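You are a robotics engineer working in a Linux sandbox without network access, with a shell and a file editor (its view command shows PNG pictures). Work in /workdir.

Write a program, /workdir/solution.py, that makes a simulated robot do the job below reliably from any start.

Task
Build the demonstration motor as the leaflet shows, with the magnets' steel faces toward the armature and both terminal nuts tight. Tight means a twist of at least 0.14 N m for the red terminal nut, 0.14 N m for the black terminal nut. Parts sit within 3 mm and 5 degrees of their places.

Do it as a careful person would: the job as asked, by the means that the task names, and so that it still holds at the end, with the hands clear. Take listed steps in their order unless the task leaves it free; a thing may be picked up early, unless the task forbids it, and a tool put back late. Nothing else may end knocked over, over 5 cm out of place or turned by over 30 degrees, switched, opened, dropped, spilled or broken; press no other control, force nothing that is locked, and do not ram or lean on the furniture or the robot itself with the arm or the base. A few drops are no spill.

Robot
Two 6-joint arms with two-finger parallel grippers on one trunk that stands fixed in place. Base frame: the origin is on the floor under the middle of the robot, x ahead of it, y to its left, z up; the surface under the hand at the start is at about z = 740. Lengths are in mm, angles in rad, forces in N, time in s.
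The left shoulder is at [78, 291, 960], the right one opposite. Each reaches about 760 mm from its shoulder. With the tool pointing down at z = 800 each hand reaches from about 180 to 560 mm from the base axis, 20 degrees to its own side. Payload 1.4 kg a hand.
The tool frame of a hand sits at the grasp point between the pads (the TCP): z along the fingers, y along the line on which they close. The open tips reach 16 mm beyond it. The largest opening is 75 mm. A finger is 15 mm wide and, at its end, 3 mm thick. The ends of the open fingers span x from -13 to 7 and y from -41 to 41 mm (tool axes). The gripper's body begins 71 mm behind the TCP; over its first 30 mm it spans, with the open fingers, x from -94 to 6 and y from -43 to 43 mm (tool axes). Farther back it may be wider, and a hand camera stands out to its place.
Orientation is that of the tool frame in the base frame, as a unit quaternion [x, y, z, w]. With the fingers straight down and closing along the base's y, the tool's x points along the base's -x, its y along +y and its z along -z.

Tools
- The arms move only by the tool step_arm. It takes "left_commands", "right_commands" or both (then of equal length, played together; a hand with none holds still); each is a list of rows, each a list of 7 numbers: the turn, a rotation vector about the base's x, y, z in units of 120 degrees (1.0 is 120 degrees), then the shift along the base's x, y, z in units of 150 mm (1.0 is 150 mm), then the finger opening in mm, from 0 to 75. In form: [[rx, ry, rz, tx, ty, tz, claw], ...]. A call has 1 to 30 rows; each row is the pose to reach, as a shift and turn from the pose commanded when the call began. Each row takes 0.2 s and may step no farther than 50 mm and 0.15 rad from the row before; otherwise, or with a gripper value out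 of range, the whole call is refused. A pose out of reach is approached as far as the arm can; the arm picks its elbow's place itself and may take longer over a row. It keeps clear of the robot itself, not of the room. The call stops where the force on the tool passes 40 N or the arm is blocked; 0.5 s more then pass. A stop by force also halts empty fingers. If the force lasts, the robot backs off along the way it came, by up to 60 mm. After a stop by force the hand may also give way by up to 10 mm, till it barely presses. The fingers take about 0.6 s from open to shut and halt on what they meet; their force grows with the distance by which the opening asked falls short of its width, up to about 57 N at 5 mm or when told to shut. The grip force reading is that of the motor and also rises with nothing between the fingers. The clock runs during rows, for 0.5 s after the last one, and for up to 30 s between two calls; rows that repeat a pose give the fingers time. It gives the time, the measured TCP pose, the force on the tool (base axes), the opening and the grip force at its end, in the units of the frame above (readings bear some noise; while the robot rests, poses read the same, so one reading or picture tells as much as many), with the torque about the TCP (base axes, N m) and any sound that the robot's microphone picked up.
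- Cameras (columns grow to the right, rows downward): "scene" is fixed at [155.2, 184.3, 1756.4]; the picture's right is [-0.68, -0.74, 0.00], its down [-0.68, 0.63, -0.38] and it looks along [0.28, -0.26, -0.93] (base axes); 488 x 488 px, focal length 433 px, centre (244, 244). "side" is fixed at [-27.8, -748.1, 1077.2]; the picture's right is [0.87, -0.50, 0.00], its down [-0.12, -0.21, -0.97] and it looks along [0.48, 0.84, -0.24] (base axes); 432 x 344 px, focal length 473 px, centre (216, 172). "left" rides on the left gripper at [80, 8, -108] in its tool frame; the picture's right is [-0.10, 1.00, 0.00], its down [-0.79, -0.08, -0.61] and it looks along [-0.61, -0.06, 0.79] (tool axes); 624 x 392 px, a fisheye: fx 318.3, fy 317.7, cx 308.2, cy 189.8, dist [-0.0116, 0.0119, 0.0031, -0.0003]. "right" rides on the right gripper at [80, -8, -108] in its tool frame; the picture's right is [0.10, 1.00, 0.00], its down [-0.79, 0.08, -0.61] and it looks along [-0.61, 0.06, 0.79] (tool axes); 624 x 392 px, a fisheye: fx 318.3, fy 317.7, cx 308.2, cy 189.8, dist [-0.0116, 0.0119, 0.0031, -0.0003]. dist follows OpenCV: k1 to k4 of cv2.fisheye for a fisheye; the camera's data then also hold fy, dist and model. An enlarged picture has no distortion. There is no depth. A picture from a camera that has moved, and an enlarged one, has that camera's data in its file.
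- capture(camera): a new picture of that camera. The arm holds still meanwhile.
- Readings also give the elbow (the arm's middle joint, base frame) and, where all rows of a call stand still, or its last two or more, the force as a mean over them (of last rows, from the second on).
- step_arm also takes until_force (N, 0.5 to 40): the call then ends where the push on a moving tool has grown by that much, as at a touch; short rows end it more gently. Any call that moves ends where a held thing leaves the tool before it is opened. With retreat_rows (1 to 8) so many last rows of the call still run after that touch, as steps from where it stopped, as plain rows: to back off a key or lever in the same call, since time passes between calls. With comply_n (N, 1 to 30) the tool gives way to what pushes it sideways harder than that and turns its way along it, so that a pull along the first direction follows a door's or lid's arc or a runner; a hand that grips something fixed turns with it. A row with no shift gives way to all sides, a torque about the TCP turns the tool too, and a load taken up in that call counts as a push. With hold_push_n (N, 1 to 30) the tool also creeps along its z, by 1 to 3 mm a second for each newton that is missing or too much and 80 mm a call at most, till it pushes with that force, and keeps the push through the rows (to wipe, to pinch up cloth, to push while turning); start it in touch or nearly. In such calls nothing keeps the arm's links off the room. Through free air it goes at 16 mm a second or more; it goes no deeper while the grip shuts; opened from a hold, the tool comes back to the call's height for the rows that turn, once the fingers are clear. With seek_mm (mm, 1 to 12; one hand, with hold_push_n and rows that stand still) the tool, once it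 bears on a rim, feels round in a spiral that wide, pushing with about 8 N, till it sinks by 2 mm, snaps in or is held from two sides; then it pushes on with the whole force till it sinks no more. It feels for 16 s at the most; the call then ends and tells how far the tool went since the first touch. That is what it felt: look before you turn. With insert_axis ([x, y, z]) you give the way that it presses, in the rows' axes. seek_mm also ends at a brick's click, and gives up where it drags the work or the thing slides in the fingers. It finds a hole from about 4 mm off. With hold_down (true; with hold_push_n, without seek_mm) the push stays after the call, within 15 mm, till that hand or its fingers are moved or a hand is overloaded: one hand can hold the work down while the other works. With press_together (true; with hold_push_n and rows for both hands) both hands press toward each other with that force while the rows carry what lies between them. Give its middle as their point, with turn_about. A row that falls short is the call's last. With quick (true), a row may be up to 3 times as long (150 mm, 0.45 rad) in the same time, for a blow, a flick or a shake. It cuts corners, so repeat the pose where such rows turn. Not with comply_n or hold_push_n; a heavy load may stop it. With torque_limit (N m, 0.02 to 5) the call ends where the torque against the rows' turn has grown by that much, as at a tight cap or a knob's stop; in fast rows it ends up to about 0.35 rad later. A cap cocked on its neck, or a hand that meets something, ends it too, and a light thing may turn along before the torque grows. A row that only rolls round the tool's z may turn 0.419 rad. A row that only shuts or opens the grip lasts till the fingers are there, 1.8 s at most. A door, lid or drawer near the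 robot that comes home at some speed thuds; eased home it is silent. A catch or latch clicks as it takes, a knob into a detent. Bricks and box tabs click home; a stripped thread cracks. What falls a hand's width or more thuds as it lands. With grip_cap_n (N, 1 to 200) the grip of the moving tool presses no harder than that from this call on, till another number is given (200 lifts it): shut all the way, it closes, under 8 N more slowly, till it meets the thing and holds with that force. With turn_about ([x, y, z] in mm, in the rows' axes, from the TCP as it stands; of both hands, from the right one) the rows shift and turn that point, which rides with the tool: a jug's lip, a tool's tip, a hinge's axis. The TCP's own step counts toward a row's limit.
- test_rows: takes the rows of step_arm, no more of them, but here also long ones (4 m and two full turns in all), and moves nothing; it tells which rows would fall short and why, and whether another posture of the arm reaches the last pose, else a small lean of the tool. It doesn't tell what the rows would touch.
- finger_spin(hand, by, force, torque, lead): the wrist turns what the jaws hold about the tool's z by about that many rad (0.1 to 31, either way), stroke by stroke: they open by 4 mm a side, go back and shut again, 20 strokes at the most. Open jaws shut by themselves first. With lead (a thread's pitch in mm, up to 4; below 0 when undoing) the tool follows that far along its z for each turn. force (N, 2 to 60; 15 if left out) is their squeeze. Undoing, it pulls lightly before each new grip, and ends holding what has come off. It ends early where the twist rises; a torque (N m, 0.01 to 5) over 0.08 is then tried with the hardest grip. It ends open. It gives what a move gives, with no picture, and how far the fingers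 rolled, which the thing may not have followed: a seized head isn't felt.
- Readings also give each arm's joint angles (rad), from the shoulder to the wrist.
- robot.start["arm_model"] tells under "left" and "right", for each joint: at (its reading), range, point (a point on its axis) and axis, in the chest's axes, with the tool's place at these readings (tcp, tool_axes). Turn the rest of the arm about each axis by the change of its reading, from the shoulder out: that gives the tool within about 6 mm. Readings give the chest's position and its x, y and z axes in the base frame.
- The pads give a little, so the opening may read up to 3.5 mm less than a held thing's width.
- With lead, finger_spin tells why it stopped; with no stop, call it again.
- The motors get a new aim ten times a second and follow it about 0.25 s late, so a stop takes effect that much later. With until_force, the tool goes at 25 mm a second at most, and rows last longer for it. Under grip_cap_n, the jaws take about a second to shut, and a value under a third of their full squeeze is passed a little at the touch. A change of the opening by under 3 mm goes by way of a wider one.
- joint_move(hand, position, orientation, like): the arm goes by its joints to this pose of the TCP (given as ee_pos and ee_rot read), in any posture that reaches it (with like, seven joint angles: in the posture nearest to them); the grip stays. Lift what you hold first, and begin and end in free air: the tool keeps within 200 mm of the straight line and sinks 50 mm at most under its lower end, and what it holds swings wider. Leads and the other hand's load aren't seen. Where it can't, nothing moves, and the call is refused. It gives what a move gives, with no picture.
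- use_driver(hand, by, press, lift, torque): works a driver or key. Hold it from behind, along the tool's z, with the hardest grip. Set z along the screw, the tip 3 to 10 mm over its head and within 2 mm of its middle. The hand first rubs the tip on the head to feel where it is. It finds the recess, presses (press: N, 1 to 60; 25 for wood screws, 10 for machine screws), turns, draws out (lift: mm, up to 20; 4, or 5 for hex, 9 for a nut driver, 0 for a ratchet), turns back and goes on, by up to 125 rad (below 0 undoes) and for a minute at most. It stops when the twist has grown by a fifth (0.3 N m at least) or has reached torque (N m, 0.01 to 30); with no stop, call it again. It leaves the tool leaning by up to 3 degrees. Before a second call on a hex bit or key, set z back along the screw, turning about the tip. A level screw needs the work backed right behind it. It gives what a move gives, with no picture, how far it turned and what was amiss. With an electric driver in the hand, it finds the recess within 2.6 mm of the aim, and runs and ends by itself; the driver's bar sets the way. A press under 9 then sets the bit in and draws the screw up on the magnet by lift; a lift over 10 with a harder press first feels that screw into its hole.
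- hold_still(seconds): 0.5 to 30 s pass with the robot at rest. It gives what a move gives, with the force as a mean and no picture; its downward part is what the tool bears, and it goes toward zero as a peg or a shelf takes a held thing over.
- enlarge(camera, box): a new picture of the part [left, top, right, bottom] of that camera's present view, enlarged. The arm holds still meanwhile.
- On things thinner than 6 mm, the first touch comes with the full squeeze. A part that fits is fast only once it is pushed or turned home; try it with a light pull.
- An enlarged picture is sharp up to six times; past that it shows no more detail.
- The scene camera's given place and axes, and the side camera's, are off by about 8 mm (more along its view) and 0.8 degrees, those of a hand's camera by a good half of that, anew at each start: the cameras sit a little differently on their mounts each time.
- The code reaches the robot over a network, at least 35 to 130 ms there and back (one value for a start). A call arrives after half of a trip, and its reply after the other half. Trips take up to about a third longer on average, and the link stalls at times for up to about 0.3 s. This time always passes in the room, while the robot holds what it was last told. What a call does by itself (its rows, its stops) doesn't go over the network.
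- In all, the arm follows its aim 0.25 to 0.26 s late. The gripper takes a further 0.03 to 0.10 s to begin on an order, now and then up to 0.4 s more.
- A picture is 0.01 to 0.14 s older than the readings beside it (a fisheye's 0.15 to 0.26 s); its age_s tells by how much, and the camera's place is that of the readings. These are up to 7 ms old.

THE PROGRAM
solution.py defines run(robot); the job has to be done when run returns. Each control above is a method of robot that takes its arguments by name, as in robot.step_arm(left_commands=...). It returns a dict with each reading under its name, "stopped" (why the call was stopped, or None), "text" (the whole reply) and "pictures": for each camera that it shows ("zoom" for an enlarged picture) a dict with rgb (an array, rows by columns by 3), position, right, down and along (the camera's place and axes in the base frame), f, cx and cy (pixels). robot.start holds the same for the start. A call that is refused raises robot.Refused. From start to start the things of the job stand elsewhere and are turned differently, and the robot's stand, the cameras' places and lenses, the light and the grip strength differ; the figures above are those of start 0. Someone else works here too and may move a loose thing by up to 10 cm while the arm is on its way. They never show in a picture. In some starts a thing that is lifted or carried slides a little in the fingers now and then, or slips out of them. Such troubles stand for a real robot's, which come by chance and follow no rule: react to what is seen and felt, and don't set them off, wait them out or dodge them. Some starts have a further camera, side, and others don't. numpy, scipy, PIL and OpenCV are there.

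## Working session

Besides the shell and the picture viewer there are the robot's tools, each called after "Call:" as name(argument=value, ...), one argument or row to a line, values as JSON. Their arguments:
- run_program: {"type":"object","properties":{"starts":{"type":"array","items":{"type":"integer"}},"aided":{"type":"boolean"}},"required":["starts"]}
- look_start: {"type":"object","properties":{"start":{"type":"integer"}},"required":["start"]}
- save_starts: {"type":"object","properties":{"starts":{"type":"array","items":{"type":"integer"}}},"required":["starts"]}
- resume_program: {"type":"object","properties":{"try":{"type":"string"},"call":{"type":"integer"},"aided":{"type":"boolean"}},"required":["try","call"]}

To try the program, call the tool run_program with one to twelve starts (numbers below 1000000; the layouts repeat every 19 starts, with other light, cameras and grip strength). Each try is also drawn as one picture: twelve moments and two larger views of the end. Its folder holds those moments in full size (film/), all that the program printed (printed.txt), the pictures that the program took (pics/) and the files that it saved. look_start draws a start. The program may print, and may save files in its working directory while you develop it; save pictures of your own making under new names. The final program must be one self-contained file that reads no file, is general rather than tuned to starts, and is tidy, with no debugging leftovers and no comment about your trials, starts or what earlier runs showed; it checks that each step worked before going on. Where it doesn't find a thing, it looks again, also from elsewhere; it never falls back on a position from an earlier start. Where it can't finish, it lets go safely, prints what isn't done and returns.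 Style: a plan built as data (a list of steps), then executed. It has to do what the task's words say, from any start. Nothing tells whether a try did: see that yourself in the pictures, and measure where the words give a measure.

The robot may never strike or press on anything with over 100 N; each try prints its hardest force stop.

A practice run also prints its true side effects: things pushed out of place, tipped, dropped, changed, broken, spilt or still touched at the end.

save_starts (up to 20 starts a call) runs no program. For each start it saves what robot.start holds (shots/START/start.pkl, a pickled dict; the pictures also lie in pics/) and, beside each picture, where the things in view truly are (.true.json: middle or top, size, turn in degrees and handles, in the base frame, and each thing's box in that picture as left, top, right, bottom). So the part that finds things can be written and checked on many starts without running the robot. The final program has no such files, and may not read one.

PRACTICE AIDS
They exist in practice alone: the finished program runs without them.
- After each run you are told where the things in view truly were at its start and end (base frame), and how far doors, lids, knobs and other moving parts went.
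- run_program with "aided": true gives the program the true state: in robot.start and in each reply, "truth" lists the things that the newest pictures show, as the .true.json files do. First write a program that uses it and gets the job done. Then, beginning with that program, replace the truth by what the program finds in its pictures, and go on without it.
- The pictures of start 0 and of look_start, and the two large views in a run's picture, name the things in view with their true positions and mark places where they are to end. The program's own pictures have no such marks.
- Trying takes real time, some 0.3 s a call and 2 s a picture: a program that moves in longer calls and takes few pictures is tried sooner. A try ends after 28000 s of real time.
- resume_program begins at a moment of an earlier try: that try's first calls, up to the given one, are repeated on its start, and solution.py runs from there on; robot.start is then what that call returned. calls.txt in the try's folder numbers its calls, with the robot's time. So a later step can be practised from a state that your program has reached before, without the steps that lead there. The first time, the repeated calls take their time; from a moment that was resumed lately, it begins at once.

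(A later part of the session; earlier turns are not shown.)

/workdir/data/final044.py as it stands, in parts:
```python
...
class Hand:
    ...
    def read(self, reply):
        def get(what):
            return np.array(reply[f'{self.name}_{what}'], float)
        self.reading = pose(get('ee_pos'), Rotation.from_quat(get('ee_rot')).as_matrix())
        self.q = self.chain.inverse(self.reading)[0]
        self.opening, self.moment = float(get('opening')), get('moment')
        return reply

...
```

```bash
cd /workdir && python3 - <<'E'
s=open('ver.py').read()
add='''D.update({90:'360 -29 760 48;359 -30 796 48;317 -77 777 -132;369 -67 783 48;406 -25 781 48;403 19 777 -132;321 -24 783 -132;359 18 781 -132;417 -35 779 0;348 27 779 0',
94:'381 -18 760 36;381 -19 796 36;433 19 777 -143;383 -57 783 36;427 -23 781 37;330 -57 777 -144;345 -6 783 -143;390 27 781 -143;436 -35 779 0;381 39 779 0',
96:'359 -58 760 17;360 -58 796 17;298 -76 777 -163;347 -95 783 17;401 -79 781 16;421 -40 777 -164;329 -33 783 -163;383 -18 781 -163;405 -92 779 0;379 -4 779 0',
97:'347 -2 760 68;347 0 796 68;371 58 777 -112;368 -34 783 68;389 18 781 69;322 -61 777 -112;309 -10 783 -111;330 42 781 -112;402 12 779 0;317 47 779 0',
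98:'369 -88 760 49;369 -88 796 48;327 -136 777 -131;379 -125 783 49;416 -83 781 49;412 -39 777 -131;331 -83 783 -132;368 -41 781 -131;426 -93 779 0;357 -32 779 0',
99:'356 -25 760 27;356 -25 796 27;299 -54 777 -152;352 -63 783 27;402 -37 781 27;413 5 777 -152;322 -6 783 -153;372 19 781 -153;408 -50 779 0;365 31 779 0',
100:'374 -17 760 10;372 -17 796 9;310 -28 777 -170;357 -52 783 10;412 -42 781 9;437 -6 777 -170;346 11 783 -170;402 21 781 -170;415 -56 779 0;399 34 779 0'})
'''
open('ver.py','w').write(s.replace('post=[',add+'post=[',1))
E
python3 ver.py | tail -7; cmp solution.py data/final044.py && cmp solution.py runs/047_start100/solution.py && echo "solution.py is the file that ran"; grep -v "motor is built" runs/04[4-7]_*/printed.txt | cut -c1-150
```

```text
90 worst 1.4 mm 0 deg
94 worst 1.6 mm 1 deg
96 worst 1.1 mm 1 deg
97 worst 2.0 mm 1 deg
98 worst 1.2 mm 1 deg
99 worst 1.6 mm 1 deg
100 worst 2.0 mm 1 deg
solution.py is the file that ran
runs/044_start84/printed.txt:screw the black nut tight on the minus stud: stopped in row 11 (right hand): the held thing left the tool; the commanded 
runs/044_start85/printed.txt:stand the blue magnet at S: stopped in row 23 (right hand): the held thing left the tool; the commanded pose is now the m
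runs/045_start91/printed.txt:stand the red magnet at N: the red magnet does not go into its seat
runs/045_start93/printed.txt:screw the black nut tight on the minus stud: the black nut is not where it was
runs/046_start94/printed.txt:stand a post in the slot by the studs: the post does not go into its seat
runs/046_start97/printed.txt:screw the red nut tight on the plus stud: stopped in row 5 (left hand): the held thing left the tool; the commanded pose 
```

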